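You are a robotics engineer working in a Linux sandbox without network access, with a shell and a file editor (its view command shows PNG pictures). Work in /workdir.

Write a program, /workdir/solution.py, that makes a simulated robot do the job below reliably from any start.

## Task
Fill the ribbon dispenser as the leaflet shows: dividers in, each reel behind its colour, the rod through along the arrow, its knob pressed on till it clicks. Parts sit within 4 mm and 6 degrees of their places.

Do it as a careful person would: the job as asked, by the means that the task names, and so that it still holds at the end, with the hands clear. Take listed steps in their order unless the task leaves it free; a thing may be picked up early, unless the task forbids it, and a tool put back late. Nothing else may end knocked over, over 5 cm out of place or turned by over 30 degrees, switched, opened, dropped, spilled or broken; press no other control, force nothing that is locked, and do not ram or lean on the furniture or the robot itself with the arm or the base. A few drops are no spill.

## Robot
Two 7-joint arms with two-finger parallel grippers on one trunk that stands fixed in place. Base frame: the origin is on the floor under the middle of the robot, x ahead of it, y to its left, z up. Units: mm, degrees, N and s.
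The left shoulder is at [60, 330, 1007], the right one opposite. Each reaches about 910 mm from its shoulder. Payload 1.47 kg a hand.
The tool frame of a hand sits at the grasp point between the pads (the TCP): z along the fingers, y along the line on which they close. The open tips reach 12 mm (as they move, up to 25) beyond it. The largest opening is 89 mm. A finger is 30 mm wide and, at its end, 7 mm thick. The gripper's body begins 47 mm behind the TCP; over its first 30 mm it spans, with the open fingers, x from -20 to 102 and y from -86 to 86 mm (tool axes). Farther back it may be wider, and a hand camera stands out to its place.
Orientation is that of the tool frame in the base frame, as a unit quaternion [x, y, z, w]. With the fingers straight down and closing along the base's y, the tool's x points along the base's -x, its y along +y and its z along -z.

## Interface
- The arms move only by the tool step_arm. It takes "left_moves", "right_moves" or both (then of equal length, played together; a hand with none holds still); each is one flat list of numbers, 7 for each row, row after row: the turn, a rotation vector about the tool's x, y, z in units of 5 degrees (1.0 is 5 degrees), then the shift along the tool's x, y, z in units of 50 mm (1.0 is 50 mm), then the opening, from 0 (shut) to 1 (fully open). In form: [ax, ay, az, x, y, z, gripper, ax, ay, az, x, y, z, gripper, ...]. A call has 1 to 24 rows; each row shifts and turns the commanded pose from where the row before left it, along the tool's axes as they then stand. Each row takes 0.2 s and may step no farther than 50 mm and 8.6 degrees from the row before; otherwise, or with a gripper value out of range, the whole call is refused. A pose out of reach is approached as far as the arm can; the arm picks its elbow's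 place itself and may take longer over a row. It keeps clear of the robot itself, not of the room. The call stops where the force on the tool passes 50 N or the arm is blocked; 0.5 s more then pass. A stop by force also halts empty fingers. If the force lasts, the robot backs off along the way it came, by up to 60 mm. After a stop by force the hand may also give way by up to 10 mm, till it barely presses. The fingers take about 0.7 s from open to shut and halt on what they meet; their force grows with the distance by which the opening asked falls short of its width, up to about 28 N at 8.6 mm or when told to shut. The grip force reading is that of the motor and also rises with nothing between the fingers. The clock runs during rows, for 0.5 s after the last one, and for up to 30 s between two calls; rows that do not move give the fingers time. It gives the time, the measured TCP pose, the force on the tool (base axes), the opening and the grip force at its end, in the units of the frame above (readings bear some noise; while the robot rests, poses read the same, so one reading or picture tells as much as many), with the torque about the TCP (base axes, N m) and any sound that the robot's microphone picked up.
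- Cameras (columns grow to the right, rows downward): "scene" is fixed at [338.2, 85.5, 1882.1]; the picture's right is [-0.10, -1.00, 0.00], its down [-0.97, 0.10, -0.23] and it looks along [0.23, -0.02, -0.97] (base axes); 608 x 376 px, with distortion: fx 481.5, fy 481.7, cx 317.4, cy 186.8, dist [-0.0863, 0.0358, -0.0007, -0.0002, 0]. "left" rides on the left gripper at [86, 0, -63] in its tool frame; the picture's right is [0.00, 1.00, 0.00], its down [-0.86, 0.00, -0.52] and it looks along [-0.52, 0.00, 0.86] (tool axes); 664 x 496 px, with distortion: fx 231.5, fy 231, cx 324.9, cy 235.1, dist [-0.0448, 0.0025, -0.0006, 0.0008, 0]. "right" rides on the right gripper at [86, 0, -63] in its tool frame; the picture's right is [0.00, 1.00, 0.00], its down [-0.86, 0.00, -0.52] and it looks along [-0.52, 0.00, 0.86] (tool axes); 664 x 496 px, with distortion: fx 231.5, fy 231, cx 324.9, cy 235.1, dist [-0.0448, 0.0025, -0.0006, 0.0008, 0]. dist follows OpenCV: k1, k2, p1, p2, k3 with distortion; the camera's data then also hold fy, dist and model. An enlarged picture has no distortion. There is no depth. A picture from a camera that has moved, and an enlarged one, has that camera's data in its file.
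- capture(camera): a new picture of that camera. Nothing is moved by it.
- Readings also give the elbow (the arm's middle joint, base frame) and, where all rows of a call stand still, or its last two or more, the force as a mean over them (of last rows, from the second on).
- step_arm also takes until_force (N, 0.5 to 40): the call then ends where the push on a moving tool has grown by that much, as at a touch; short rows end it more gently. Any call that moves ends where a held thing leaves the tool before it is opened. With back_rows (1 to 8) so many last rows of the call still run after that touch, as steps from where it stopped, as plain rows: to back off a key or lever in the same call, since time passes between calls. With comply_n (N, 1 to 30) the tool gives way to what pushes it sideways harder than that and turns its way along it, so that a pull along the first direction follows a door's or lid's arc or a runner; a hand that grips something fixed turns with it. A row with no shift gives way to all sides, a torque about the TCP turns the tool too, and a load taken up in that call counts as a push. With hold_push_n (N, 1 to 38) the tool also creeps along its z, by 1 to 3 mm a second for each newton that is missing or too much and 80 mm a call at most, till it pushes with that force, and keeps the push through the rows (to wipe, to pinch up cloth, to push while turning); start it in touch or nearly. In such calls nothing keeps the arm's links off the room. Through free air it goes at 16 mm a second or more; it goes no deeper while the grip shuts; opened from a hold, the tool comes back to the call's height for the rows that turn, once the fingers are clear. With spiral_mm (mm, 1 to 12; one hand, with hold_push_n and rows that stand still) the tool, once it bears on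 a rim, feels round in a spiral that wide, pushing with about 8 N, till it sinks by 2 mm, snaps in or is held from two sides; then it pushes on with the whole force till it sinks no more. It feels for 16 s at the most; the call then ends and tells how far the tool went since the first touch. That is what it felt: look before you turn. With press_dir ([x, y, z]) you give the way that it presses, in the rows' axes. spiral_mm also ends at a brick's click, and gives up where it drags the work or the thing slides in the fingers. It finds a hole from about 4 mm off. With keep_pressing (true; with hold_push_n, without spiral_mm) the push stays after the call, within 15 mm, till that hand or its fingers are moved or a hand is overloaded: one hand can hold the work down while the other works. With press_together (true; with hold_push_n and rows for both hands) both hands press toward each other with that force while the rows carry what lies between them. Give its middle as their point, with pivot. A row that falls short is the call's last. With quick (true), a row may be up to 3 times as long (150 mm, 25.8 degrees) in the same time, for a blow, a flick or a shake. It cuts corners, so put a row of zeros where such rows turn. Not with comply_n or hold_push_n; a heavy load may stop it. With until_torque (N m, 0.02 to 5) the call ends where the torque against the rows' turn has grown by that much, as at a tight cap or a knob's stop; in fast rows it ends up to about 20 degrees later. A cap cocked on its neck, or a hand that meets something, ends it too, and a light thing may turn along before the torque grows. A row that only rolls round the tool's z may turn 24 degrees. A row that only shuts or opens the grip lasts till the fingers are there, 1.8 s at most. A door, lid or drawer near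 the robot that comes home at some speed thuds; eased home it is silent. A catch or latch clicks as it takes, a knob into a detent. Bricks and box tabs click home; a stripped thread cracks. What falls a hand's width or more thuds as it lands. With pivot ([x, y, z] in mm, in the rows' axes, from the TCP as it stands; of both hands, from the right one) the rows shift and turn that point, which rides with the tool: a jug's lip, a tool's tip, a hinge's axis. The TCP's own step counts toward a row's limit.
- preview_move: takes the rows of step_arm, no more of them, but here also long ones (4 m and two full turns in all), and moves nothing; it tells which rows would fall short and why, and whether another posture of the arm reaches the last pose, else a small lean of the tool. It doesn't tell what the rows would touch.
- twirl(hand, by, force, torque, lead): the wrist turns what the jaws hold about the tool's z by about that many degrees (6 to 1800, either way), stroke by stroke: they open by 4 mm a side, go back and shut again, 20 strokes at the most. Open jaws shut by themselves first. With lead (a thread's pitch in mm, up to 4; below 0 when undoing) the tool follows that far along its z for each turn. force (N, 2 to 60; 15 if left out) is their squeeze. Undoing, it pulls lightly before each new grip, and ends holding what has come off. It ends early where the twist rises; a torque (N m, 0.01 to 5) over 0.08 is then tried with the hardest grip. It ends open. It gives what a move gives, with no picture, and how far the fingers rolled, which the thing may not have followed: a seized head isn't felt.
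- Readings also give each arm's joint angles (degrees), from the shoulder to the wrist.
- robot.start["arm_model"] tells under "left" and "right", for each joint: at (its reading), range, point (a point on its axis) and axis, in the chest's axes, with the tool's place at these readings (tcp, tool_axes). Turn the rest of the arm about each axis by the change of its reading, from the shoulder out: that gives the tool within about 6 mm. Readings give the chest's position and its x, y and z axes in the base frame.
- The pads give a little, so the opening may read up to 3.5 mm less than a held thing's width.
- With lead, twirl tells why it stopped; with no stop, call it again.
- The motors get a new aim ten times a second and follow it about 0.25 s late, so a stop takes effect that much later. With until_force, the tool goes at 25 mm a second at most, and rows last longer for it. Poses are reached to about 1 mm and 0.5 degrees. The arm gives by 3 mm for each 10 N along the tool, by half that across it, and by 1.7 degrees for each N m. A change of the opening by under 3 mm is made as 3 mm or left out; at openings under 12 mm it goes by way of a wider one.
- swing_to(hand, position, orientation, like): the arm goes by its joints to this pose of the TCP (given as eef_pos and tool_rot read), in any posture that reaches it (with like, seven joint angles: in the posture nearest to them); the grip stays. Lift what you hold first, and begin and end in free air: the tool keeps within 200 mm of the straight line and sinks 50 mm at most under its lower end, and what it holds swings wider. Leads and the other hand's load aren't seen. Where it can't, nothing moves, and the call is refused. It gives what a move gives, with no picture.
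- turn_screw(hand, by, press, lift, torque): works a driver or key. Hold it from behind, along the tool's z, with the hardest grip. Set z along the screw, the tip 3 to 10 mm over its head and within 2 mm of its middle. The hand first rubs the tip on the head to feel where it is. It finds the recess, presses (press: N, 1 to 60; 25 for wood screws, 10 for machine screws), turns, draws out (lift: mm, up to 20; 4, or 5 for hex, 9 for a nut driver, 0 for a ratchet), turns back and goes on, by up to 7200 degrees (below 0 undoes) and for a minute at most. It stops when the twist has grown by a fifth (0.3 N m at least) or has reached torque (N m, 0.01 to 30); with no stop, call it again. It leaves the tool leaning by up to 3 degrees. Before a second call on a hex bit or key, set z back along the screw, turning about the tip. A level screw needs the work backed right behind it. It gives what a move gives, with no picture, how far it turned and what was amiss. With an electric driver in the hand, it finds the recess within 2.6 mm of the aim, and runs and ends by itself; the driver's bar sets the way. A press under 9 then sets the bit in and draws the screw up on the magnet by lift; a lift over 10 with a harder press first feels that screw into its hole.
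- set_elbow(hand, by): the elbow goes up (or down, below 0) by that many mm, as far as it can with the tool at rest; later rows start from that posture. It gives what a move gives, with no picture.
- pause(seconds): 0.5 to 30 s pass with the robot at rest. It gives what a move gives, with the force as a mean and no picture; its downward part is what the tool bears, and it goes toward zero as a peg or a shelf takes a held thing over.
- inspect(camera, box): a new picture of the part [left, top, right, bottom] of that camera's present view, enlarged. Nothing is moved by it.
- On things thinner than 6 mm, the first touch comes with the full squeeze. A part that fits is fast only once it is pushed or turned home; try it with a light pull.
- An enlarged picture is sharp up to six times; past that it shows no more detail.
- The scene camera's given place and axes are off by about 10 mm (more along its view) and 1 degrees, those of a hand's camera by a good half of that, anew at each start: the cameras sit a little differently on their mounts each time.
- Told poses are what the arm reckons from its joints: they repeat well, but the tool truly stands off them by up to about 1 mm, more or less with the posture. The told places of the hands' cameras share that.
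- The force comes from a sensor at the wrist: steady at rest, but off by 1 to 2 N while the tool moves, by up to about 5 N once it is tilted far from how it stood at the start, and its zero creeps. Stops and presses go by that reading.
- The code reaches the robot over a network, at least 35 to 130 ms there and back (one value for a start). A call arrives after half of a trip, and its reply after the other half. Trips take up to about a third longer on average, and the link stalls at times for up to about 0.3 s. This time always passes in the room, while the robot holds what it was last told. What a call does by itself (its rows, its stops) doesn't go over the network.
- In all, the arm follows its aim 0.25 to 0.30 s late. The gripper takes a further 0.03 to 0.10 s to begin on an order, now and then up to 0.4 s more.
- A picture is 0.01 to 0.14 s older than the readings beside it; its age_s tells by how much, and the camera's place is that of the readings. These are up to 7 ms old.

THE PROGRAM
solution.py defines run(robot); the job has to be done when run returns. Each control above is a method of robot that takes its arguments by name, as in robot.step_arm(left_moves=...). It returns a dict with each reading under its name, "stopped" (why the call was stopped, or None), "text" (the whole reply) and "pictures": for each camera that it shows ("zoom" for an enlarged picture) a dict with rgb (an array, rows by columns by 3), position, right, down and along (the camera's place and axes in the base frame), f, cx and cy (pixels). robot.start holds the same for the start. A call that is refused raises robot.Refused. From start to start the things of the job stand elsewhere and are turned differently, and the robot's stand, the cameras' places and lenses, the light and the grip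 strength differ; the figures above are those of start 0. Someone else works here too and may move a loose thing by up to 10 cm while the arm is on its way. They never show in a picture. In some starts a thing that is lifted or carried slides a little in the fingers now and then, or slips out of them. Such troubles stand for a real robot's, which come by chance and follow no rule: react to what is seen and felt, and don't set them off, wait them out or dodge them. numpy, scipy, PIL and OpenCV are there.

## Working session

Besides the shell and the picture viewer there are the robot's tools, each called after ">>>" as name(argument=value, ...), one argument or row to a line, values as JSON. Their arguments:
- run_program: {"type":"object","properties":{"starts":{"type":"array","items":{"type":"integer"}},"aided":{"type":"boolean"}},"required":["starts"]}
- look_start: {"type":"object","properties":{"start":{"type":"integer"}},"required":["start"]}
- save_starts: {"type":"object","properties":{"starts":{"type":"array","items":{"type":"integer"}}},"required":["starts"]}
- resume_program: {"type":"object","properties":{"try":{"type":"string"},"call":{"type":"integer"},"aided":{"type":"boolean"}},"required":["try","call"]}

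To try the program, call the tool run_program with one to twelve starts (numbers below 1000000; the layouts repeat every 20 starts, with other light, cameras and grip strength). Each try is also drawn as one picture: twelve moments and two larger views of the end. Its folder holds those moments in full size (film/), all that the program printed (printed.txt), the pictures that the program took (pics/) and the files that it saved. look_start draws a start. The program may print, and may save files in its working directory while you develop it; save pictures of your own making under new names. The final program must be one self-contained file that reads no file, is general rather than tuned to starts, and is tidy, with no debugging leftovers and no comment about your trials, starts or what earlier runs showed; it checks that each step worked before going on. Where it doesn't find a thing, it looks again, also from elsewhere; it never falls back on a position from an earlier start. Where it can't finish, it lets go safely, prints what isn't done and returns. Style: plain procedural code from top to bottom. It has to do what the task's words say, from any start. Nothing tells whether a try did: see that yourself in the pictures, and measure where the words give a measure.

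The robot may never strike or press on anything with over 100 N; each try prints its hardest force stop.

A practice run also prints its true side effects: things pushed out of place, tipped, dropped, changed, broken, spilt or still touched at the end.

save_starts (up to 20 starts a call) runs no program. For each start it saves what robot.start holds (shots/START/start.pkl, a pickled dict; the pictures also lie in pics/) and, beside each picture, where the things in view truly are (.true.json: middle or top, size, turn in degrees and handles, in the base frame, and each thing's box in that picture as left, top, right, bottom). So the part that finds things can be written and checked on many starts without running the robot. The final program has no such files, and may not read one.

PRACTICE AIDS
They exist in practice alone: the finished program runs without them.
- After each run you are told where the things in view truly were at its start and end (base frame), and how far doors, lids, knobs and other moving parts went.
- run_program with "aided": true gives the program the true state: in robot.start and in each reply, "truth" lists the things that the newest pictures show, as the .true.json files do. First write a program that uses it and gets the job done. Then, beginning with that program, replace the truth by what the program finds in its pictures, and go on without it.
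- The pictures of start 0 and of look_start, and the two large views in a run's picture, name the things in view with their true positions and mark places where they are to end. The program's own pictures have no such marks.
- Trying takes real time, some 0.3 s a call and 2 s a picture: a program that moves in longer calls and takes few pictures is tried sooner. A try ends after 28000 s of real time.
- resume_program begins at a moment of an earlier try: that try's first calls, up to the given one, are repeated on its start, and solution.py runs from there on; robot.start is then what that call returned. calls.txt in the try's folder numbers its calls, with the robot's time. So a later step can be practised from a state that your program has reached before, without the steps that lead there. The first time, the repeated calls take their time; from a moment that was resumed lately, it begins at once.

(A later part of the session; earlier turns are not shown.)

```bash
cd /workdir; cat src/c_robot.py src/d_find.py
```

```text
# ---------------------------------------------------------------- the robot

HANDS = ("left", "right")
SIDE = {"left": 1, "right": -1}
OTHER = {"left": "right", "right": "left"}
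MOUNT = pose((86, 0, -63), (0, -31.17, 0)) @ pose(turn=(0, 0, 90))
STATE = {}


def call(name, **arguments):
    try:
        reply = getattr(STATE["robot"], name)(**arguments)
    except STATE["robot"].Refused as refusal:
        raise RuntimeError(f"{name} was refused: {refusal}") from refusal
    STATE["reading"].update(reply)
    return reply


def reading(hand, what):
    return STATE["reading"][f"{hand}_{what}"]


def tool(hand):
    return pose(reading(hand, "eef_pos"), Rotation.from_quat(reading(hand, "tool_rot")).as_rotvec(degrees=True))


def aimed(at, heading, pitch=0):
    """Tool pose with the fingers down and the camera toward the heading; pitch leans the fingers that way."""
    return pose(at, (0, 0, heading)) @ pose(turn=(180, 0, 0)) @ pose(turn=(0, pitch, 0))


def grasp(tips, heading, pitch, width):
    """The tool pose that has the finger tips at that place once they are shut on that width."""
    return aimed(tips, heading, pitch) @ pose((0, 0, -tip_reach(width)))


def shifted(m, by):
    return pose(by) @ m


def heading_of(m):
    return bearing(m[:3, 1]) + 90


def from_shoulder(hand, m):
    return m[:3, 3] - (60, SIDE[hand] * 330, 1007)


def twist(hand, m):
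    """About how far the last joint stands from the middle of its range."""
    return wrap(heading_of(m) - bearing(from_shoulder(hand, m)))


def stretch(hand, m):
    """How far the arm has to stretch for a tool pose; it ends at about 640."""
    wrist = from_shoulder(hand, m) - 247 * m[:3, 2]
    along = wrist @ m[:3, 2]
    return float(np.hypot(along, norm(wrist - along * m[:3, 2]) - 76))


def chain(hand, angles):
    """The tool pose at these joint angles, and a point on each joint's axis with its direction."""
    start = STATE["robot"].start
    model = start["arm_model"][hand]
    m, end = pose(start["chest position"]), pose(model["tcp"])
    m[:3, :3], end[:3, :3] = np.transpose(start["chest axes"]), np.transpose(model["tool_axes"])
    points, axes = [], []
    for point, axis, change in zip(np.array(model["point"]), unit(model["axis"]), np.subtract(angles, model["at"])):
        points.append(apply(m, point))
        axes.append(m[:3, :3] @ axis)
        m = m @ pose(point, axis * change) @ pose(-point)
    return m @ end, np.array(points), np.array(axes)


def posture(hand, goal):
    """Joint angles for a tool pose with the elbow up, or None if there are none."""
    side = SIDE[hand]
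    angles = np.array([-side * bearing(from_shoulder(hand, goal)), 20, 0, 110, 0, 55, side * twist(hand, goal)])
    for _ in range(25):
        m, points, axes = chain(hand, angles)
        miss = np.r_[goal[:3, 3] - m[:3, 3], 4 * turn_of(goal @ inv(m))]
        rate = np.vstack([np.radians(np.cross(axes, m[:3, 3] - points)).T, 4 * axes.T])
        pull = np.array([0, 0, 0.05, 0, 0.005, 0, 0])
        step = np.linalg.solve(rate.T @ rate + np.diag(pull + 0.02), rate.T @ miss - pull * angles)
        angles = angles + step / max(1, abs(step).max() / 20)
    low, high = np.transpose(STATE["robot"].start["arm_model"][hand]["range"])
    return angles if norm(miss) < 3 and (angles > low + 5).all() and (angles < high - 5).all() else None


def aim(hand):
    """The pose that the arm was last told, from which its next rows count."""
    return STATE["aim"][hand]


def note_aim(hand, told):
    """Keep track of the told pose, drawn toward the reading so that errors don't add up. True if the arm got there."""
    off = inv(told) @ tool(hand)
    there = norm(off[:3, 3]) < 3 and norm(turn_of(off)) < 1.5
    STATE["aim"][hand] = told @ pose(off[:3, 3] / 2, turn_of(off) / 2) if there else tool(hand)
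    return there


def route(hand, start, heading, goals, step):
    """The poses along straight lines through the goals, turning from that heading the way that the wrist allows."""
    way = [start]
    for goal in goals:
        start, end = way[-1], bearing(from_shoulder(hand, goal)) + twist(hand, goal)
        lean = pose(turn=(0, 0, -heading)) @ start
        change = turn_of(inv(lean) @ pose(turn=(0, 0, -end)) @ goal)
        count = int(np.ceil(max(norm((goal - start)[:3, 3]) / step, (abs(end - heading) + norm(change)) / 8, 1)))
        for share in np.arange(1, count + 1) / count:
            way.append(pose(turn=(0, 0, heading + (end - heading) * share)) @ lean @ pose(turn=change * share))
            way[-1][:3, 3] = (start + (goal - start) * share)[:3, 3]
        heading = end
    return way


def move(hand, *goals, opening=None, step=45, rest=2, **options):
    """Go through the goals and stand still for some rows. True if the hand got to the last goal."""
    if opening is not None:
        STATE["opening"][hand] = float(np.clip(opening / 89, 0, 1))
    middle = bearing(from_shoulder(hand, aim(hand))) + SIDE[hand] * reading(hand, "joint angles")[6]
    way = route(hand, aim(hand), middle + wrap(heading_of(aim(hand)) - middle), goals, step)
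    way += way[-1:] * rest
    for first in range(0, len(way) - 1, 24):
        part = way[first:first + 25]
        rows = [inv(a) @ b for a, b in zip(part, part[1:])]
        flat = [float(v) for row in rows for v in (*turn_of(row) / 5, *row[:3, 3] / 50, STATE["opening"][hand])]
        reply = call("step_arm", **{f"{hand}_moves": flat}, **options)
        STATE["heard"] += reply["text"]
        if reply["stopped"]:
            fine = [shifted(a, (b - a)[:3, 3] * t) for a, b in zip(part, part[1:]) for t in np.linspace(0, 1, 30)]
            note_aim(hand, min(fine, key=lambda m: norm((m - tool(hand))[:3, 3])))
            return False
        if not note_aim(hand, part[-1]) and norm((part[-1] - tool(hand))[:3, 3]) > 10:
            return False
    return norm((way[-1] - tool(hand))[:3, 3]) < 3


def go(hand, *goals, **options):
    """A move that has to get there."""
    if not move(hand, *goals, **options):
        raise RuntimeError(f"the {hand} hand was stopped, or lost what it held")


def jaws(hand, opening):
    move(hand, opening=opening, rest=3)
    return reading(hand, "gripper_width")


def above(m):
    """The same tool pose at a height where nothing stands."""
    return shifted(m, (0, 0, max(0, STATE["table"] + 165 - m[2, 3])))


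def reaches(hand, goal):
    """Whether the arm gets to this tool pose and to above it, with its wrist bent and clear of the trunk."""
    x, y, _ = apply(goal, (0, 0, -247))
    if not 175 < stretch(hand, goal) < 630 or (x < 250 and SIDE[hand] * y < 150):
        return False
    return all(angles is not None and angles[5] > 5 for angles in (posture(hand, m) for m in (goal, above(goal))))


def failures(m):
    """How often something went wrong at about this tool pose."""
    return sum(norm((m - old)[:3, 3]) < 15 and norm(turn_of(inv(old) @ m)) < 25 for old in STATE["failed"])


def crossing(hand, start, goal):
    """The goals by which the arm gets across, turning on the way, after it or before. It must not run out of reach,
    swing against the wall or straighten its wrist."""
    heading = bearing(from_shoulder(hand, start)) + twist(hand, start)
    for goals in ([goal], [shifted(start, (goal - start)[:3, 3]), goal], [shifted(goal, (start - goal)[:3, 3]), goal]):
        way = route(hand, start, heading, goals, 60)
        if all(170 < stretch(hand, m) < 633 and apply(m, outposts(60))[:, 1].max() < STATE["wall"] for m in way):
            if all(angles is None or angles[5] > 13 for angles in (posture(hand, m) for m in way[::2])):
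                return goals
    return None


def travel(hand, goal, opening=None):
    """With an empty hand: go up to where nothing stands, across by the joints, and down to the goal."""
    start, end = above(aim(hand)), above(goal)
    angles = posture(hand, end)
    if angles is None or posture(hand, goal) is None:
        raise RuntimeError(f"the {hand} arm does not reach {goal[:3, 3].round()}")
    if norm((goal - aim(hand))[:3, 3]) < 2 and norm(turn_of(inv(goal) @ aim(hand))) < 1:
        return None if opening in (None, 89 * STATE["opening"][hand]) else jaws(hand, opening)
    STATE["failed"].append(goal)
    if start[2, 3] > aim(hand)[2, 3] + 3:
        move(hand, start, rest=0)
    if norm((end - start)[:3, 3]) > 60 or abs(angles - reading(hand, "joint angles")).max() > 25:
        call("swing_to", hand=hand, position=end[:3, 3].tolist(), like=angles.tolist(),
             orientation=Rotation.from_matrix(end[:3, :3]).as_quat().tolist())
        if not note_aim(hand, end):
            raise RuntimeError(f"the {hand} arm was stopped on its way")
    go(hand, end, goal, opening=opening, step=35)
    STATE["failed"].pop()


def park(hand):
    travel(hand, aimed((430, STATE["middle"] / 2 + SIDE[hand] * 460, 1000), 0, 10))


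def viewpoint(target, heading, slope, distance, upward=5):
    """The tool pose from which the camera sees the target along that heading, sloping so far from straight down.
    It keeps far enough for the fingers to clear what stands on the table."""
    m, sight = aimed((0, 0, 0), heading, slope + upward), aimed((0, 0, 0), heading, slope)[:3, 2]
    distance = max(distance, (target[2] - STATE["table"] - 192) / sight[2])
    return shifted(m, target - distance * sight - apply(m, MOUNT[:3, 3]))


def look(hand, shape=None, at=None, margin=15, box=(0, 0, 664, 496)):
    """A picture from the hand's camera, enlarged on a shape if one is given."""
    now = tool(hand)
    camera = now @ STATE["mount"][hand]
    if shape is not None:
        lens = STATE["robot"].start["pictures"][hand]
        points = apply(inv(camera) @ at, np.vstack(shape["corners"]))
        flat = points[:, :2] / np.maximum(points[:, 2:], 20)
        flat *= np.maximum(1 - 0.04 * (flat ** 2).sum(1, keepdims=True), 0.8)
        flat = flat * lens["f"] + (lens["cx"], lens["cy"])
        spare = margin * lens["f"] / max(points[:, 2].mean(), 20)
        low, high = np.clip(flat.min(0) - spare, 0, (664, 496)), np.clip(flat.max(0) + spare, 0, (664, 496))
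        half = np.clip(max((high - low) / (4, 3)), 28, 165) * np.array([2, 1.5])
        middle = np.clip((low + high) / 2, half, (664, 496) - half)
        box = (*middle - half, *middle + half)
    picture = call("inspect", camera=hand, box=[int(v) for v in box])["pictures"]["zoom"]
    rgb = picture["rgb"].astype(np.float32) / STATE["white"][hand]
    view = {"rgb": cv2.GaussianBlur(rgb, (0, 0), 0.8), "tints": {}, "size": np.array(rgb.shape[1::-1]),
            "hsv": cv2.cvtColor(cv2.GaussianBlur(rgb, (0, 0), 1.2) / 255, cv2.COLOR_RGB2HSV),
            "f": picture["f"], "centre": np.array([picture["cx"], picture["cy"]]), "camera": camera,
            "hidden by": [(bulk(reading(h, "gripper_width")), tool(h)) for h in HANDS]}
    return {**view, "over frame": silhouette(view, FRAME, STATE["frame"], 0, view["size"]) > 0}


def calibrate(hand):
    """Find how the camera sits on the hand from the fingers in its pictures, and its colour cast from the green mat."""
    for place in ((540, 230, 980), (500, 130, 1020), (520, 350, 1020)):
        travel(hand, aimed(np.array(place) * (1, SIDE[hand], 1), 0, 35))
        view = look(hand)
        hue, saturation, _ = cv2.split(view["hsv"])
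        green = view["rgb"][(abs(hue - 145) < 50) & (abs(saturation - 0.32) < 0.18)]
        if len(green) < 5000:
            continue
        cast = np.median(green, axis=0) / MAT
        STATE["white"][hand] *= cast / cast.mean()
        sights = []
        for opening, box in ((89, (130, 215, 530, 495)), (45, (190, 240, 470, 450)), (13, (130, 215, 530, 495)),
                             (13, (220, 250, 440, 415))):
            width = jaws(hand, opening)
            sights.append(({**look(hand, box=box), "camera": MOUNT, "hidden by": []}, gripper(width)))
        at, _ = fit(sights[:1], np.eye(4), (6, 6, 6, 0, 0, 0), "black", (8, 6, 4, 3, 2))
        at, share = fit(sights, at, (4, 4, 4, 0.7, 0.7, 0.7), "black", (3, 2, 1.2, 1.2, 0.6, 0.4, 0.3, 0.2, 0.2, 0.2))
        if share > 0.65:
            STATE["mount"][hand] = inv(at) @ MOUNT
            return
    raise RuntimeError(f"the {hand} camera does not show its fingers and the mat clearly")


# ---------------------------------------------------------------- finding things

# For each kind of part: which hand puts it in, with which grip on what width; its width across, its play in the seat
# and how far from there along the rod's line it comes free; the ways in which it may lie about; how else it can be
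# pinched (the middle, closing along y, the width and how far the tips go past it), and be put on the mat.
KINDS = {
    "divider": {"shape": DIVIDER, "colour": "brown", "hand": "left", "grip": grasp((0, 0, -6), 90, 15, 4),
                "width": 4, "across": 61.8, "play": (2, 1, 1, 1, 2, 1), "entry": 0,
                "tilts": (0, 90, 25, 45, 65), "spins": (0, 90, 180, 270), "step": 15, "patch": (10, 18, 0.12),
                "pinches": ((pose((0, 0, -6)), 61.8, 3), (pose((0, 0, -3), (0, 0, 90)), 4, 0),
                            (pose((0, 0, -3), (90, 0, 0)), 46, 3)),
                "rests": ((0, 0, 0), (0, 90, 0), (0, -90, 0), (90, 0, 0), (-90, 0, 0))},
    "reel": {"shape": REEL, "hand": "right", "grip": grasp((0, 0, -8.5), 180, 0, 52),
             "width": 52, "across": 52, "play": (3, 1, 1, 0, 3, 4), "entry": 0,
             "tilts": (0, 90, 22, 45, 68), "spins": (0,), "step": 15, "patch": (10, 18, 0.12),
             "pinches": ((pose(), 52, 11), (pose(turn=(0, 0, 90)), 20, 3)),
             "rests": ((0, 0, 0), (0, 90, 0), (0, -90, 0))},
    "rod": {"shape": ROD, "colour": "timber", "hand": "left", "grip": grasp((-7, 0, -8), 180, 0, 22),
            "width": 22, "across": 22, "play": (3, 0.5, 0.5, 0, 0.2, 0.2), "entry": -ROD_LENGTH - 25,
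            "tilts": (0,), "spins": (0,), "step": 3, "patch": (5, 10, 0.6), "pinches": (), "rests": ()},
    "knob": {"shape": KNOB, "colour": "brown", "hand": "right", "grip": grasp((8, 0, -5.3), 180, 15, 22),
             "width": 22, "across": 22, "play": (3, 0.5, 0.5, 0, 1, 1), "entry": 24,
             "tilts": (0, 90, 45), "spins": (0,), "step": 15, "patch": (5, 13, 0.5),
             "pinches": ((pose(), 22, 5),), "rests": ((0, 0, 0), (0, 90, 0), (0, -90, 0))},
    "frame": {"shape": FRAME, "colour": "frame", "width": 74, "tilts": (0,), "spins": (0,), "step": 4,
              "patch": (30, 90, 0.12)}}
CELL = 4
GRID = np.stack(np.meshgrid(np.arange(100, 1000, CELL), np.arange(-900, 900, CELL), indexing="ij"), -1)


def new_part(name, kind, x, y, **more):
    """A part with its seat along the frame, and the place across the table where the search for it begins."""
    near = np.array([STATE["front"] + 170, y])
    return {**KINDS[kind], "name": name, "kind": kind, "seat": pose((x, 0, 0)), "near": near, **more}


def cells(points):
    index = np.round((points[..., :2] - GRID[0, 0]) / CELL).astype(int)
    return tuple(np.moveaxis(np.clip(index, 0, np.array(GRID.shape[:2]) - 1), -1, 0))


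def over_frame(points, margin):
    """Which points lie over the frame, or that near to it."""
    local = (points[..., :2] - STATE["frame"][:2, 3]) @ STATE["frame"][:2, :2]
    return (abs(local) < (HALF + margin, 37 + margin)).all(-1)


def in_line(margin):
    """The cells of the table over which the rod comes in and the knob is put on."""
    local = apply(inv(STATE["workplace"]), np.dstack([GRID, np.full(GRID.shape[:2], STATE["table"])]))
    return (abs(local[..., 1]) < margin) & (-HALF - ROD_LENGTH - 80 < local[..., 0]) & (local[..., 0] < HALF + 60)


def assembly(but=None):
    """The shapes and poses of the frame and of what sits in it, and of what the hands hold."""
    things = [(part, STATE["frame"] @ part["seat"]) for part in STATE["seated"].values()]
    things += [(part, tool(hand) @ held) for hand, (part, held) in STATE["held"].items()]
    return [(part["shape"], at) for part, at in things if part["name"] != but]


def overlook(hand, y, box=(90, 0, 574, 363)):
    """Look down on the table. Note by the colours how high things stand: mat, tray floor, rims and racks, or parts."""
    park(OTHER[hand])
    travel(hand, aimed((STATE["front"] + 120, y, STATE["table"] + 280), 0, 15), 89)
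    view = look(hand, box=box)
    points = np.dstack([GRID, np.full(GRID.shape[:2], STATE["table"])])
    pixels = project(view, points)
    seen = ((pixels > 20) & (pixels < view["size"] - 20)).all(2)
    for shape, at in view["hidden by"]:
        seen[seen] = ~blocked(shape, apply(inv(at), points[seen]), apply(inv(at), view["camera"][:3, 3]))
    tall = cv2.GaussianBlur(np.max([tint(view, colour) for colour in ("brown", *RIBBONS)], axis=0), (0, 0), 2)
    low = np.float32(np.select([tint(view, "mat") > 0.5, view["hsv"][..., 1] < 0.18], [0, 3], 29))
    STATE["heights"][seen] = np.where(sample(tall, pixels) > 0.3, 62, cv2.medianBlur(sample(low, pixels), 3))[seen]
    return view


def survey():
    """Find the table's front edge, its end at the wall, and the foot of the leaflet; look again if little was seen."""
    mat = np.zeros(GRID.shape[:2], bool)
    for _ in range(3):
        for hand in HANDS:
            overlook(hand, SIDE[hand] * 230, (0, 0, 664, 496))
            mat |= cv2.morphologyEx(np.uint8(STATE["heights"] < 1), cv2.MORPH_OPEN, np.ones((3, 3), np.uint8)) > 0
        STATE["heights"] = np.where(mat, 0, np.maximum(STATE["heights"], 3))
        x, y = GRID[mat].T
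        if (abs(y) < 150).sum() < 200:
            raise RuntimeError("the mat is not to be seen")
        ends = [x[y == line].max() for line in np.unique(y[abs(y) < 150])]
        STATE.update(front=np.percentile(x, 0.5) - 15, wall=np.percentile(y, 99.5), back=np.percentile(ends, 30))
        if STATE["back"] > STATE["front"] + 320:
            break


def guesses(view, part):
    """For each patch of the part's colour on the table, the poses whose silhouettes suit it best.
    The rod is looked for by its brown head; what has fallen into the frame comes first."""
    image = tint(view, part["colour"]).copy()
    for shape, at in assembly(part["name"]) if part["kind"] != "frame" else ():
        if shape is not FRAME:
            image[silhouette(view, shape, at, 0, view["size"]) > 0] = 0
    sign = {"frame": tint(view, "timber"), "rod": image * tint(view, "brown")}.get(part["kind"], image)
    blur, reach, least = part["patch"]
    heat = cv2.GaussianBlur(sign, (0, 0), blur)
    peaks = np.argwhere((heat == cv2.dilate(heat, np.ones((2 * blur + 1,) * 2, np.uint8))) & (heat > least))
    turns = [pose(turn=(0, 0, yaw)) @ pose(turn=(0, tilt, 0)) @ pose(turn=(spin, 0, 0))
             for tilt in part["tilts"] for spin in part["spins"] for yaw in range(0, 360, part["step"])]
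    turns = [shifted(m, (0, 0, STATE["table"] + 3 - lowest(part["shape"], m))) for m in turns]
    found = []
    for x, y, _ in on_level(view, peaks[:, ::-1], STATE["table"] + 25):
        if STATE["front"] < x < STATE["back"] + 20 and y < STATE["wall"]:
            tried = [likeness(view, image, part["shape"], shifted(m, (x, y, 0)), reach) for m in turns]
            tried.sort(key=lambda t: -t[0] - 0.08 * rests(t[1]))
            if tried[0][0] > 0.35:
                poses = [at for score, at in tried if score > 0.6 * tried[0][0]]
                stray = part["kind"] != "frame" and over_frame(poses[0][:3, 3], 0)
                found.append((tried[0][0] + 0.4 * stray - norm(part["near"] - (x, y)) / 600, poses))
    return [poses for _, poses in sorted(found, key=lambda f: -f[0])]


def rests(at, within=3):
    """Whether a part stands upright or lies flat, rather than leans."""
    return max(at[2, 2], abs(at[2, 0])) > np.cos(np.radians(within))


def doubt(part, at, level):
    """The freedom of a fit, in the part's axes. What rests on something keeps near its height and stays level."""
    if part["kind"] == "rod":
        return level, level, level / 2, 0, 3, level / 2
    if not rests(at):
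        return np.full(6, level)
    upward = abs(at[2, :3])
    return (*level - (level - 2.5) * upward, *0.5 + level * 0.7 * upward)


def hiders(part, at):
    """What may hide a part: the assembly, and the rack of a standing divider."""
    return assembly(part["name"]) + [(RACK, at)] * int(part["kind"] == "divider" and at[2, 2] > 0.95)


def judge(views, part, guess):
    """Fit a guess to the views. Gives the pose and a score that is high where all of it is seen and makes sense."""
    at, share = fit([(view, part["shape"]) for view in views], guess, doubt(part, guess, 12), part["colour"],
                    (8,) + COARSE, hiders(part, guess))
    points = apply(at, part["shape"]["edges"][:, :3])
    pixels = project(views[0], points)
    share *= min(1, 0.3 + ((pixels > 0) & (pixels < views[0]["size"])).all(1).mean())
    if part["kind"] == "rod":
        head = silhouette(views[0], KNOB, at @ pose((-9, 0, 0)), 0, views[0]["size"]) > 0
        share *= min(1, 1.4 * tint(views[0], "brown")[head].sum() / max(head.sum(), 1))
    possible = -6 < lowest(part["shape"], at) - STATE["table"] < 70 and (rests(guess) or not rests(at, 6))
    for shape, m in assembly(part["name"]) if part["kind"] != "frame" else ():
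        possible &= not overlaps(shape, m, points, -3) and (shape is not part["shape"] or norm((m - at)[:3, 3]) > 8)
    return at, possible * (share + 0.1 * rests(guess))


def recognise(views, part, poses):
    """Judge the best few unlike poses. While none is plainly right, try more: slid along, nearer, in any attitude."""
    found = [judge(views, part, guess) for guess in unlike(poses)]
    for last in (False, True):
        at, score = max(found, key=lambda f: f[1])
        if score > 0.97:
            break
        if part["kind"] == "frame":
            tries = [at @ pose((x, 0, 0)) for x in (-13, 13, -26, 26, -39, 39)]
        elif last and part["rests"]:
            tries = unlike(rummage(views, part["shape"], part["colour"], at[:3, 3], assembly(part["name"])))
        else:
            tries = [shifted(at, d * unit((views[0]["camera"] - at)[:3, 3])) for d in (-7, 7, 14)]
        found += [judge(views, part, guess) for guess in tries]
    return max(found, key=lambda f: f[1])


def unlike(poses):
    """The first few poses that are turned differently."""
    chosen = []
    for at in poses:
        if len(chosen) < 6 and all(abs(at[:3, 0] @ m[:3, 0]) < 0.95 or abs(at[:3, 2] @ m[:3, 2]) < 0.9 for m in chosen):
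            chosen.append(at)
    return chosen


def review(view, part, at):
    """Fit a part again to a close view. It has to be where it was found; what leans needs the earlier views too."""
    others = hiders(part, at)
    alone, share = fit([(view, part["shape"])], at, doubt(part, at, 4), part["colour"], COARSE[1:], others)
    if rests(at):
        return alone, share
    sights = [(v, part["shape"]) for v in (view, *part["views"])]
    return fit(sights, at, doubt(part, at, 4), part["colour"], COARSE[2:], others)[0], share


def find(part):
    """Search the table for a part, beginning where it should be, and see it from two sides."""
    places = part["near"][1] + np.array([70, -100, 240, -270, 410, -440, 580, -610, 750])
    for y in dict.fromkeys(np.clip(places, -600, STATE["wall"] - 130)):
        hand = "left" if y > 0 else "right"
        for poses in guesses(overlook(hand, y), part)[:4]:
            views = [look(hand, part["shape"], poses[0], 25)]
            at, share = recognise(views, part, poses)
            if share < 0.45:
                continue
            seen_from = views[0]["camera"][1, 3] - at[1, 3]
            aside = at[1, 3] + 95 * (-np.sign(seen_from) if abs(seen_from) > 40 else SIDE[hand])
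            aside = aside if aside < STATE["wall"] - 110 else at[1, 3] - 95
            move(hand, aimed((STATE["front"] + 100, aside, STATE["table"] + 190), 0, 15))
            views.append(look(hand, part["shape"], at, 25))
            at, share = recognise(views, part, [at] + poses)
            if share > 0.62:
                part.update(near=at[:2, 3], views=views)
                return at
            overlook(hand, y)
    raise RuntimeError(f"the {part['name']} is not to be found")


def fit_frame(views, spreads=COARSE):
    freedom = (4, 4, 1, 0.15, 0.15, 3) if spreads is COARSE else (1, 1, 1, 0.15, 0.15, 0.5)
    return fit([(view, FRAME) for view in views], STATE["frame"], freedom, "frame", spreads, assembly("frame"))


def locate_frame(hand):
    """Fit the frame where it was last seen; it has to be there still."""
    view = look(hand, FRAME, STATE["frame"], 28)
    tries = [STATE["frame"] @ pose((x, 0, 0)) for x in (0, -7, 7, -15, 15)]
    at, share = best_fit([(view, FRAME)], tries, (4, 4, 1, 0.15, 0.15, 3), "frame", assembly("frame"))
    if share < 0.5:
        raise RuntimeError("the frame is not where it was")
    STATE["frame"] = at
    return view


def witness(hand, shape, at):
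    """A close picture by the free hand, its camera placed by the frame so that it agrees with the other arm's."""
    frame = STATE["frame"]
    views = [locate_frame(hand), look(hand, shape, at, 22)]
    offset = frame @ inv(fit_frame(views, FINE)[0])
    if norm(apply(offset, frame[:3, 3]) - frame[:3, 3]) > 5:
        raise RuntimeError("the two cameras see the frame at different places")
    STATE["frame"] = frame
    return [{**view, "camera": offset @ view["camera"]} for view in views]


def vantages(target, ways, distance):
    """Each hand and tool pose from which the target can be seen in one of these ways: heading, slope and upward."""
    places = [viewpoint(target, heading, slope, distance, upward) for heading, slope, upward in ways]
    hands = [next((hand for hand in (HANDS if m[1, 3] > 0 else HANDS[::-1]) if reaches(hand, m)), None) for m in places]
    return [(hand, m) for hand, m in zip(hands, places) if hand and not snags(m, 89, STATE["heights"]) + failures(m)]


def read_label():
    """Read the frame's -y side. Gives the colours along its x and which way the arrow points, or None."""
    heading = bearing(STATE["frame"][:3, 1])
    ways = ((heading, 45, 15), (heading + 180, -46, 33), (heading + 180, -36, 30), (heading, 35, 15))
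    for hand, place in vantages(apply(STATE["frame"], (0, -37, -20)), ways, 230)[:2]:
        park(OTHER[hand])
        travel(hand, place, 89)
        view = locate_frame(hand)
        spots = np.array([(x, -37, z) for x in (-8, -4, 0, 4, 8) for z in (-22, -20, -18)])
        pixels = project(view, apply(STATE["frame"], spots + np.outer(BAYS, (1, 0, 0))[:, None]))
        rgb = np.median(sample(view["rgb"], pixels), axis=1)
        hue, saturation, _ = cv2.cvtColor(rgb[None], cv2.COLOR_RGB2HSV)[0].T
        misses = abs(wrap(hue[:, None] - [COLOURS[colour][0] for colour in RIBBONS]))
        order = linear_sum_assignment(misses ** 2)[1]
        if misses[range(6), order].max() > 20 or saturation.min() < 0.25:
            continue
        spots = np.array([(x, -37, z) for z in np.arange(-35, -26, 0.5) for x in (37, 38, 39, 40, 41)])
        ends = sample(view["hsv"], project(view, apply(STATE["frame"], [spots * (k, 1, 1) for k in (1, -1)])))[..., 2]
        ink = 1 - ends.mean(1) / np.percentile(ends, 90, axis=1)
        if abs(ink[0] - ink[1]) > 0.06:
            return [RIBBONS[i] for i in order], np.sign(ink[0] - ink[1])
    return None


def face_hole(part, at):
    """Look at the ends of the lying knob, as far as a camera gets to them, and turn its pose so the hole is at -x."""
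    if abs(at[2, 0]) > 0.6:
        return at
    votes = []
    for sign, end in ((1, at), (-1, at @ ABOUT)):
        ways = [(bearing(end[:3, 0]) + turn, slope, upward) for turn, slope, upward in
                ((0, 40, 5), (180, -38, 30), (25, 40, 5), (-25, 40, 5), (0, 28, 5), (135, -40, 30), (225, -40, 30))]
        for hand, place in vantages(at[:3, 3], ways, 220)[:1]:
            park(OTHER[hand])
            travel(hand, place, 89)
            view = look(hand, KNOB, end, 15)
            end, share = fit([(view, KNOB)], end, (4, 4, 3, 0, 2, 6), "brown", COARSE, assembly(part["name"]))
            rings = [[(-9.5, r * np.cos(a), r * np.sin(a)) for a in np.linspace(0, np.pi, 9)] for r in (2.5, 7.2)]
            middle, ring = np.median(sample(view["hsv"], project(view, apply(end, rings)))[..., 2], axis=1)
            votes += [sign * (0.72 - middle / ring)] * (share > 0.4)
    if not votes:
        raise RuntimeError("the knob's ends are not to be seen")
    return at if sum(votes) > 0 else at @ ABOUT
```

```bash
cd /workdir; cat src/e_hand.py
```

```text
# ---------------------------------------------------------------- taking, carrying and putting down

def snags(m, opening, heights):
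    """How many points of the hand would be among things of these heights; the table, leaflet and wall count most."""
    points = apply(m, outposts(opening))
    x, y, z = (points - (0, 0, STATE["table"])).T
    fixed = (z < -2) | (y > STATE["wall"]) | (x > STATE["back"] + 10 + z / 4)
    return 100 * fixed.sum() + ((z < heights[cells(points)] - 2) & (x > STATE["front"] + 20)).sum()


def spun(part, at):
    """The poses about its own axis in which a part looks the same as at this one."""
    if part["kind"] == "divider":
        return [at]
    level = at @ pose(turn=(-np.degrees(np.arctan2(at[2, 1], at[2, 2])), 0, 0))
    return [level @ pose(turn=(spin, 0, 0)) for spin in range(0, 360, 20)]


def strikes(m, width):
    """How often the hand would meet the frame, or what sits in it, in shutting on that width at this pose."""
    tips = np.vstack([apply(m, outposts(width + spare)) for spare in (1, 7, 13)])
    hand = bulk(round(width) + 13, True)
    return sum(overlaps(shape, at, tips, 0.3) + overlaps(hand, m, apply(at, shape["edges"][:, :3]), -1.5)
               for shape, at in assembly()) if over_frame(tips, 30).any() else 0


def cost_of(hand, m, width, heights):
    """How awkward a tool pose is for taking something: what the hand may meet, its lean, and earlier failures."""
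    lean = lean_of(-m[:3, 2])
    if max(stretch(hand, m), stretch(hand, shifted(m, (0, 0, 70)))) > 630 or abs(m[2, 1]) > 0.7 or lean > 66:
        return 1000
    failed = failures(m) + failures(shifted(m, (0, 0, 65)))
    cost = snags(m, width + 14, heights) * (1 + 2 * (lean > 25)) + lean ** 2 / 150 + 20 * failed
    return cost + 60 * min(strikes(m, width), 2)


def working_grips(part, at):
    """The grips with which a part can go straight into the frame; a reel in there is gripped amid its bay."""
    seat = STATE["frame"] @ part["seat"]
    x, y, _ = apply(inv(STATE["frame"]), at[:3, 3])
    between = part["kind"] == "reel" and abs(x) < HALF and abs(y) < 8 and abs(at[2, 0]) < 0.1
    aside = STATE["frame"][:3, 0] * (min(BAYS, key=lambda bay: abs(bay - x)) - x) * between
    ways = spun(part, at) + ([] if part["entry"] else spun(part, at @ ABOUT))
    return [(norm(turn_of(inv(seat) @ m)) / 20, part["hand"], m, inv(m) @ shifted(m @ part["grip"], aside),
             part["width"], None) for m in ways if m[2, 2] > 0.8]


def aloft(part, at):
    """The same pose just clear of the things on the table."""
    return shifted(at, (0, 0, max(0, STATE["table"] + 70 - lowest(part["shape"], at))))


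def free_spot(hand, part, held, rest, start):
    """A pose on the bare mat, tilted like rest, to which this hand can bring the part, and where its own hand can
    take it again, upright or so as to stand it up."""
    heights = np.where(over_frame(GRID, 8), 66, cv2.dilate(STATE["heights"], np.ones((3, 3), np.uint8)) * 1.1)
    space = cv2.distanceTransform(np.uint8((heights < 1) & ~in_line(30)), cv2.DIST_L2, 3)[::4, ::4] * CELL
    spots, space = GRID[::4, ::4][space > part["across"] / 2 + 12], space[space > part["across"] / 2 + 12]
    rest = shifted(rest, (0, 0, STATE["table"] - lowest(part["shape"], rest)))
    first = heading_of(start @ inv(held)) - heading_of(rest @ inv(held))
    turns = [pose(turn=(0, 0, first + yaw)) @ rest for yaw in sorted(range(-180, 180, 30), key=abs)]
    far = np.maximum(np.linalg.norm(spots - (60, SIDE[part["hand"]] * 330), axis=1) - 560, 0)
    far += np.maximum(spots[:, 1] - STATE["wall"] + 180, 0)
    order = np.argsort(np.linalg.norm(spots - start[:2, 3], axis=1) - 4 * np.minimum(space, 70) + 2 * far)
    for (x, y), turn in product(spots[order[:250]], turns):
        at = shifted(turn, (x, y, 0))
        later = at @ part["grip"] if at[2, 2] > 0.9 else aimed(at[:3, 3] + (0, 0, 24), bearing(-at[:3, 2]), 35)
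        holds = ((hand, at @ inv(held)), (part["hand"], later))
        if all(max(stretch(h, m), stretch(h, shifted(m, (0, 0, 70)))) < 622 for h, m in holds):
            if all(not snags(m, part["across"] + 14, heights) and reaches(h, m) for h, m in holds):
                if crossing(hand, *(aloft(part, end) @ inv(held) for end in (start, at))):
                    return at
    return None


def off_ground(part, at, grip, width, clear):
    """The grip, raised as far as it takes for the finger tips to be that much above the part's lowest point."""
    tips = apply(at @ grip, [(x, y * width / 2, tip_reach(width)) for x in (-14, 14) for y in (-1, 1)])
    return inv(at) @ shifted(at @ grip, (0, 0, max(0, lowest(part["shape"], at) + clear - tips[:, 2].min())))


def passing_grips(part, at):
    """The grips with which a part can be stood on the mat, or else be laid there in a handier way."""
    grips = [(15, m, part["grip"], part["width"], pose()) for m in spun(part, at) if m[2, 2] > 0.8 and part["rests"]]
    on_mat = lowest(part["shape"], at) < STATE["table"] + 3 and not over_frame(at[:3, 3], 25)
    for m, (middle, width, depth), flip in product(spun(part, at), part["pinches"], (pose(), ABOUT)):
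        for pitch in range(0, 360, 15) if abs((m @ middle)[2, 1]) < 0.7 else ():
            grip = middle @ flip @ grasp((0, 0, 0), 0, pitch, width) @ pose((0, 0, depth))
            for rest in (pose(turn=turn) for turn in part["rests"]):
                lean = lean_of(-(rest @ grip)[:3, 2])
                if max(lean, lean_of(-(m @ grip)[:3, 2])) < 66 and abs((rest @ grip)[2, 1]) < 0.1:
                    cost = 20 + lean ** 2 / 300 + (rest[2, 2] < 0.9) * (35 + 40 * on_mat)
                    grips.append((cost, m, off_ground(part, rest, off_ground(part, m, grip, width, -0.4), width, 1),
                                  width, rest))
    return [(cost + 3 * (hand != part["hand"]), hand, *way) for cost, *way in grips for hand in HANDS]


def rough_grips(part, at):
    """Grips from straight above across any bit of the part, for when no other fits; shutting may turn or shove it."""
    points, grips = apply(at, part["shape"]["edges"][:, :3]), []
    levels = np.arange(points[:, 2].min() + 0.5, points[:, 2].max() - 2, 5) if part["rests"] else ()
    failed = min(sum(norm((old - at)[:3, 3]) < 60 for old in STATE["failed"]), 4)
    for heading, aside, z in product(range(0, 360, 15), (0, -10, 10, -20, 20), levels):
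        m = aimed((*at[:2, 3], z), heading) @ pose((aside, 0, 0))
        local = apply(inv(m), points)
        local = local[(abs(local[:, 0]) < 15) & (local[:, 2] < -1.5)]
        if len(local) > 15 and np.ptp(local[:, 1]) < 76:
            first, last = (local[k * local[:, 1] > (k * local[:, 1]).max() - 1].mean(0) for k in (-1, 1))
            width, skew = np.ptp(local[:, 1]), 1 - unit(last - first)[1]
            grip = inv(at) @ m @ pose((0, (first + last)[1] / 2, -tip_reach(width)))
            cost = 70 - 15 * failed + 150 * skew + norm(apply(m, (first + last) / 2) - at[:3, 3])
            grips += [(cost, hand, at, grip, width, pose(turn=turn_of(at))) for hand in HANDS]
    return grips


def pick(part, at, grips):
    """Take the part by the best of these grips, and set it on the mat unless that is its working grip."""
    known = (np.linalg.norm(GRID - at[:2, 3], axis=2) < part["across"] / 2 + 4) | over_frame(GRID, 0)
    heights = np.where(known, 0, STATE["heights"])
    grips = sorted(((cost + cost_of(hand, m @ grip, width, heights), hand, m, grip, width, rest)
                    for cost, hand, m, grip, width, rest in grips), key=lambda g: g[0])
    no_room = []
    for cost, hand, m, grip, width, rest in grips:
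        way = None if rest is None else (hand, width, *(rest @ grip)[2, :3].round(1))
        if cost > 180 or way in no_room or not reaches(hand, m @ grip):
            continue
        spot = None if rest is None else free_spot(hand, part, inv(grip), rest, m)
        if rest is None or spot is not None:
            park(OTHER[hand])
            take(hand, part, m, grip, width, exact=rest is None)
            return None if spot is None else put_down(hand, spot)
        no_room.append(way)
    raise RuntimeError(f"the {part['name']} lies where no hand can take it")


def take(hand, part, at, grip, width, exact):
    """Look at the part from close by, go down beside it by feel, shut the fingers and check what they hold.
    Where they shut on a little more than its width, they have its cradle too, and take it higher up."""
    opening, closing = width + (24 if width < 10 else 13), (at @ grip)[:3, 1]
    up = unit((0, 0, 1) - closing * closing[2])
    travel(hand, shifted(at @ grip, 65 * up), min(opening + 20, 89))
    STATE["failed"].append(at @ grip)
    idle = reading(hand, "ft_force")[2]
    at, share = review(look(hand, part["shape"], at, 20), part, at)
    if share < (0.45 if exact else 0.35):
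        raise RuntimeError(f"the {part['name']} is not where it was")
    goal = at @ grip
    go(hand, shifted(goal, 40 * up), opening=opening, rest=1)
    move(hand, goal, step=8, until_force=4)
    if tool(hand)[2, 3] - goal[2, 3] > (3.5 if exact else 7):
        raise RuntimeError(f"the fingers met something beside the {part['name']}")
    if 0.5 < jaws(hand, 0) - width < 3.5:
        jaws(hand, opening)
        move(hand, shifted(aim(hand), 2 * up))
        jaws(hand, 0)
    if reading(hand, "gripper_width") < 2.5 or (exact and not -2.5 < reading(hand, "gripper_width") - width < 1.2):
        raise RuntimeError(f"the fingers did not shut on the {part['name']}")
    held = inv(tool(hand)) @ at
    held[:3, :3], held[1, 3] = inv(grip)[:3, :3], inv(grip)[1, 3]
    STATE["held"][hand] = (part, held)
    STATE["failed"].pop()
    lift(hand, idle)


def fetch(part):
    """End with the part in its own hand, in the grip that it needs."""
    for _ in range(4):
        at = find(part)
        at = face_hole(part, at) if part["kind"] == "knob" else at
        pick(part, at, working_grips(part, at) + passing_grips(part, at) + rough_grips(part, at))
        if part["hand"] in STATE["held"]:
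            return
    raise RuntimeError(f"the {part['name']} does not lie so that it can be put in")


def steer(hand, *poses, **options):
    """Move the held part through these poses. True if it got there."""
    part, held = STATE["held"][hand]
    width = reading(hand, "gripper_width")
    there = move(hand, *(at @ inv(held) for at in poses), **options)
    part["near"] = (tool(hand) @ held)[:2, 3]
    if reading(hand, "gripper_width") < width - 2.5 and jaws(hand, 0) < 2:
        del STATE["held"][hand]
        raise RuntimeError(f"the {part['name']} slipped out")
    return there


def carry(hand, at):
    """Bring the held part to above this pose, slowly. What is threaded is first drawn back along the rod's line."""
    part, held = STATE["held"][hand]
    seat = STATE["frame"] @ part["seat"]
    x, y, z = apply(inv(seat), (aim(hand) @ held)[:3, 3])
    if part["entry"] and abs(y) < 12 and abs(z) < 30 and -0.5 < x / part["entry"] < 1:
        steer(hand, shifted(aim(hand) @ held, seat[:3, 0] * (part["entry"] - x)), step=8)
    start, end = (aloft(part, m) @ inv(held) for m in (aim(hand) @ held, at))
    goals = crossing(hand, start, end)
    if goals is not None:
        steer(hand, *(m @ held for m in (start, *goals)), step=16)
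    if norm((end - tool(hand))[:3, 3]) > 8:
        raise RuntimeError(f"the {part['name']} did not get to its place")


def lift(hand, idle):
    """Lift what was just taken. The parts weigh little: if the hand bears more, it sets everything back."""
    (part, held), taken = STATE["held"][hand], aim(hand)
    carry(hand, taken @ held)
    if idle - reading(hand, "ft_force")[2] > 1.5:
        steer(hand, taken @ held, step=8, until_force=5)
        release(hand)
        STATE["failed"].append(taken)
        raise RuntimeError(f"something heavy came up with the {part['name']}")


def regard(hand, views=(), needed=True):
    """Measure how the part sits in the fingers now: it may have slid between the pads, and a long one turned."""
    part, held = STATE["held"][hand]
    now, closing = tool(hand), abs(held[1, :3])
    if part["kind"] != "divider" or not views:
        views = [*views, look(hand, part["shape"], now @ held, 12)]
    down = now[:3, :3].T @ (0, 0, -1)
    turns = {"rod": (0, -2.5, 2.5, -5, 5, -7.5, 7.5, -10, 10), "divider": (0, -10, 10)}.get(part["kind"], (0,))
    tries = [now @ pose(down * slide + (0, 0, 12), (0, turn, 0)) @ pose((0, 0, -12)) @ held
             for slide in (0, 4) for turn in turns]
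    freedom = (*3.2 - 3 * closing, *0.25 + 4 * closing * (len(turns) > 1))
    sights = [(view, part["shape"]) for view in views]
    at, share = best_fit(sights, tries, freedom, part["colour"], assembly(part["name"]))
    if share > 0.35:
        STATE["held"][hand] = (part, inv(now) @ at)
    elif needed:
        raise RuntimeError(f"the {part['name']} does not sit in the fingers as it should")


def release(hand, spare=12):
    STATE["held"].pop(hand, None)
    jaws(hand, min(reading(hand, "gripper_width") + spare, 89))
    move(hand, shifted(aim(hand), (0, 0, 70)), step=15, rest=0)


def put_down(hand, spot):
    """Lower the held part on to the spot by feel, and let go."""
    carry(hand, spot)
    if STATE["held"][hand][0]["kind"] != "divider" or reading(hand, "gripper_width") > 10:
        regard(hand, needed=False)
    if steer(hand, shifted(spot, (0, 0, 20)), step=10, until_force=4, rest=0):
        steer(hand, shifted(spot, (0, 0, -3)), step=3, until_force=2.5)
    release(hand)


def let_go(trouble=None):
    """Put down whatever is held, free the fingers and take the hands away."""
    if trouble:
        print(f"Trouble: {trouble}.")
    for hand in sorted(HANDS, key=lambda h: h in STATE["held"]):
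        if hand in STATE["held"] and STATE["held"][hand][0].get("rests"):
            part, held = STATE["held"][hand]
            at = aim(hand) @ held
            rest = max((pose(turn=turn) for turn in part["rests"]), key=lambda m: m[2, :3] @ at[2, :3])
            spot = free_spot(hand, part, held, rest, at)
            try:
                if spot is not None:
                    put_down(hand, spot)
            except RuntimeError as trouble:
                print(f"Trouble: {trouble}.")
        if hand in STATE["held"]:
            move(hand, shifted(aim(hand), (0, 0, STATE["table"] - aim(hand)[2, 3])), step=5, until_force=3)
        if aim(hand)[2, 3] < STATE["table"] + 160:
            release(hand)
        park(hand)
```

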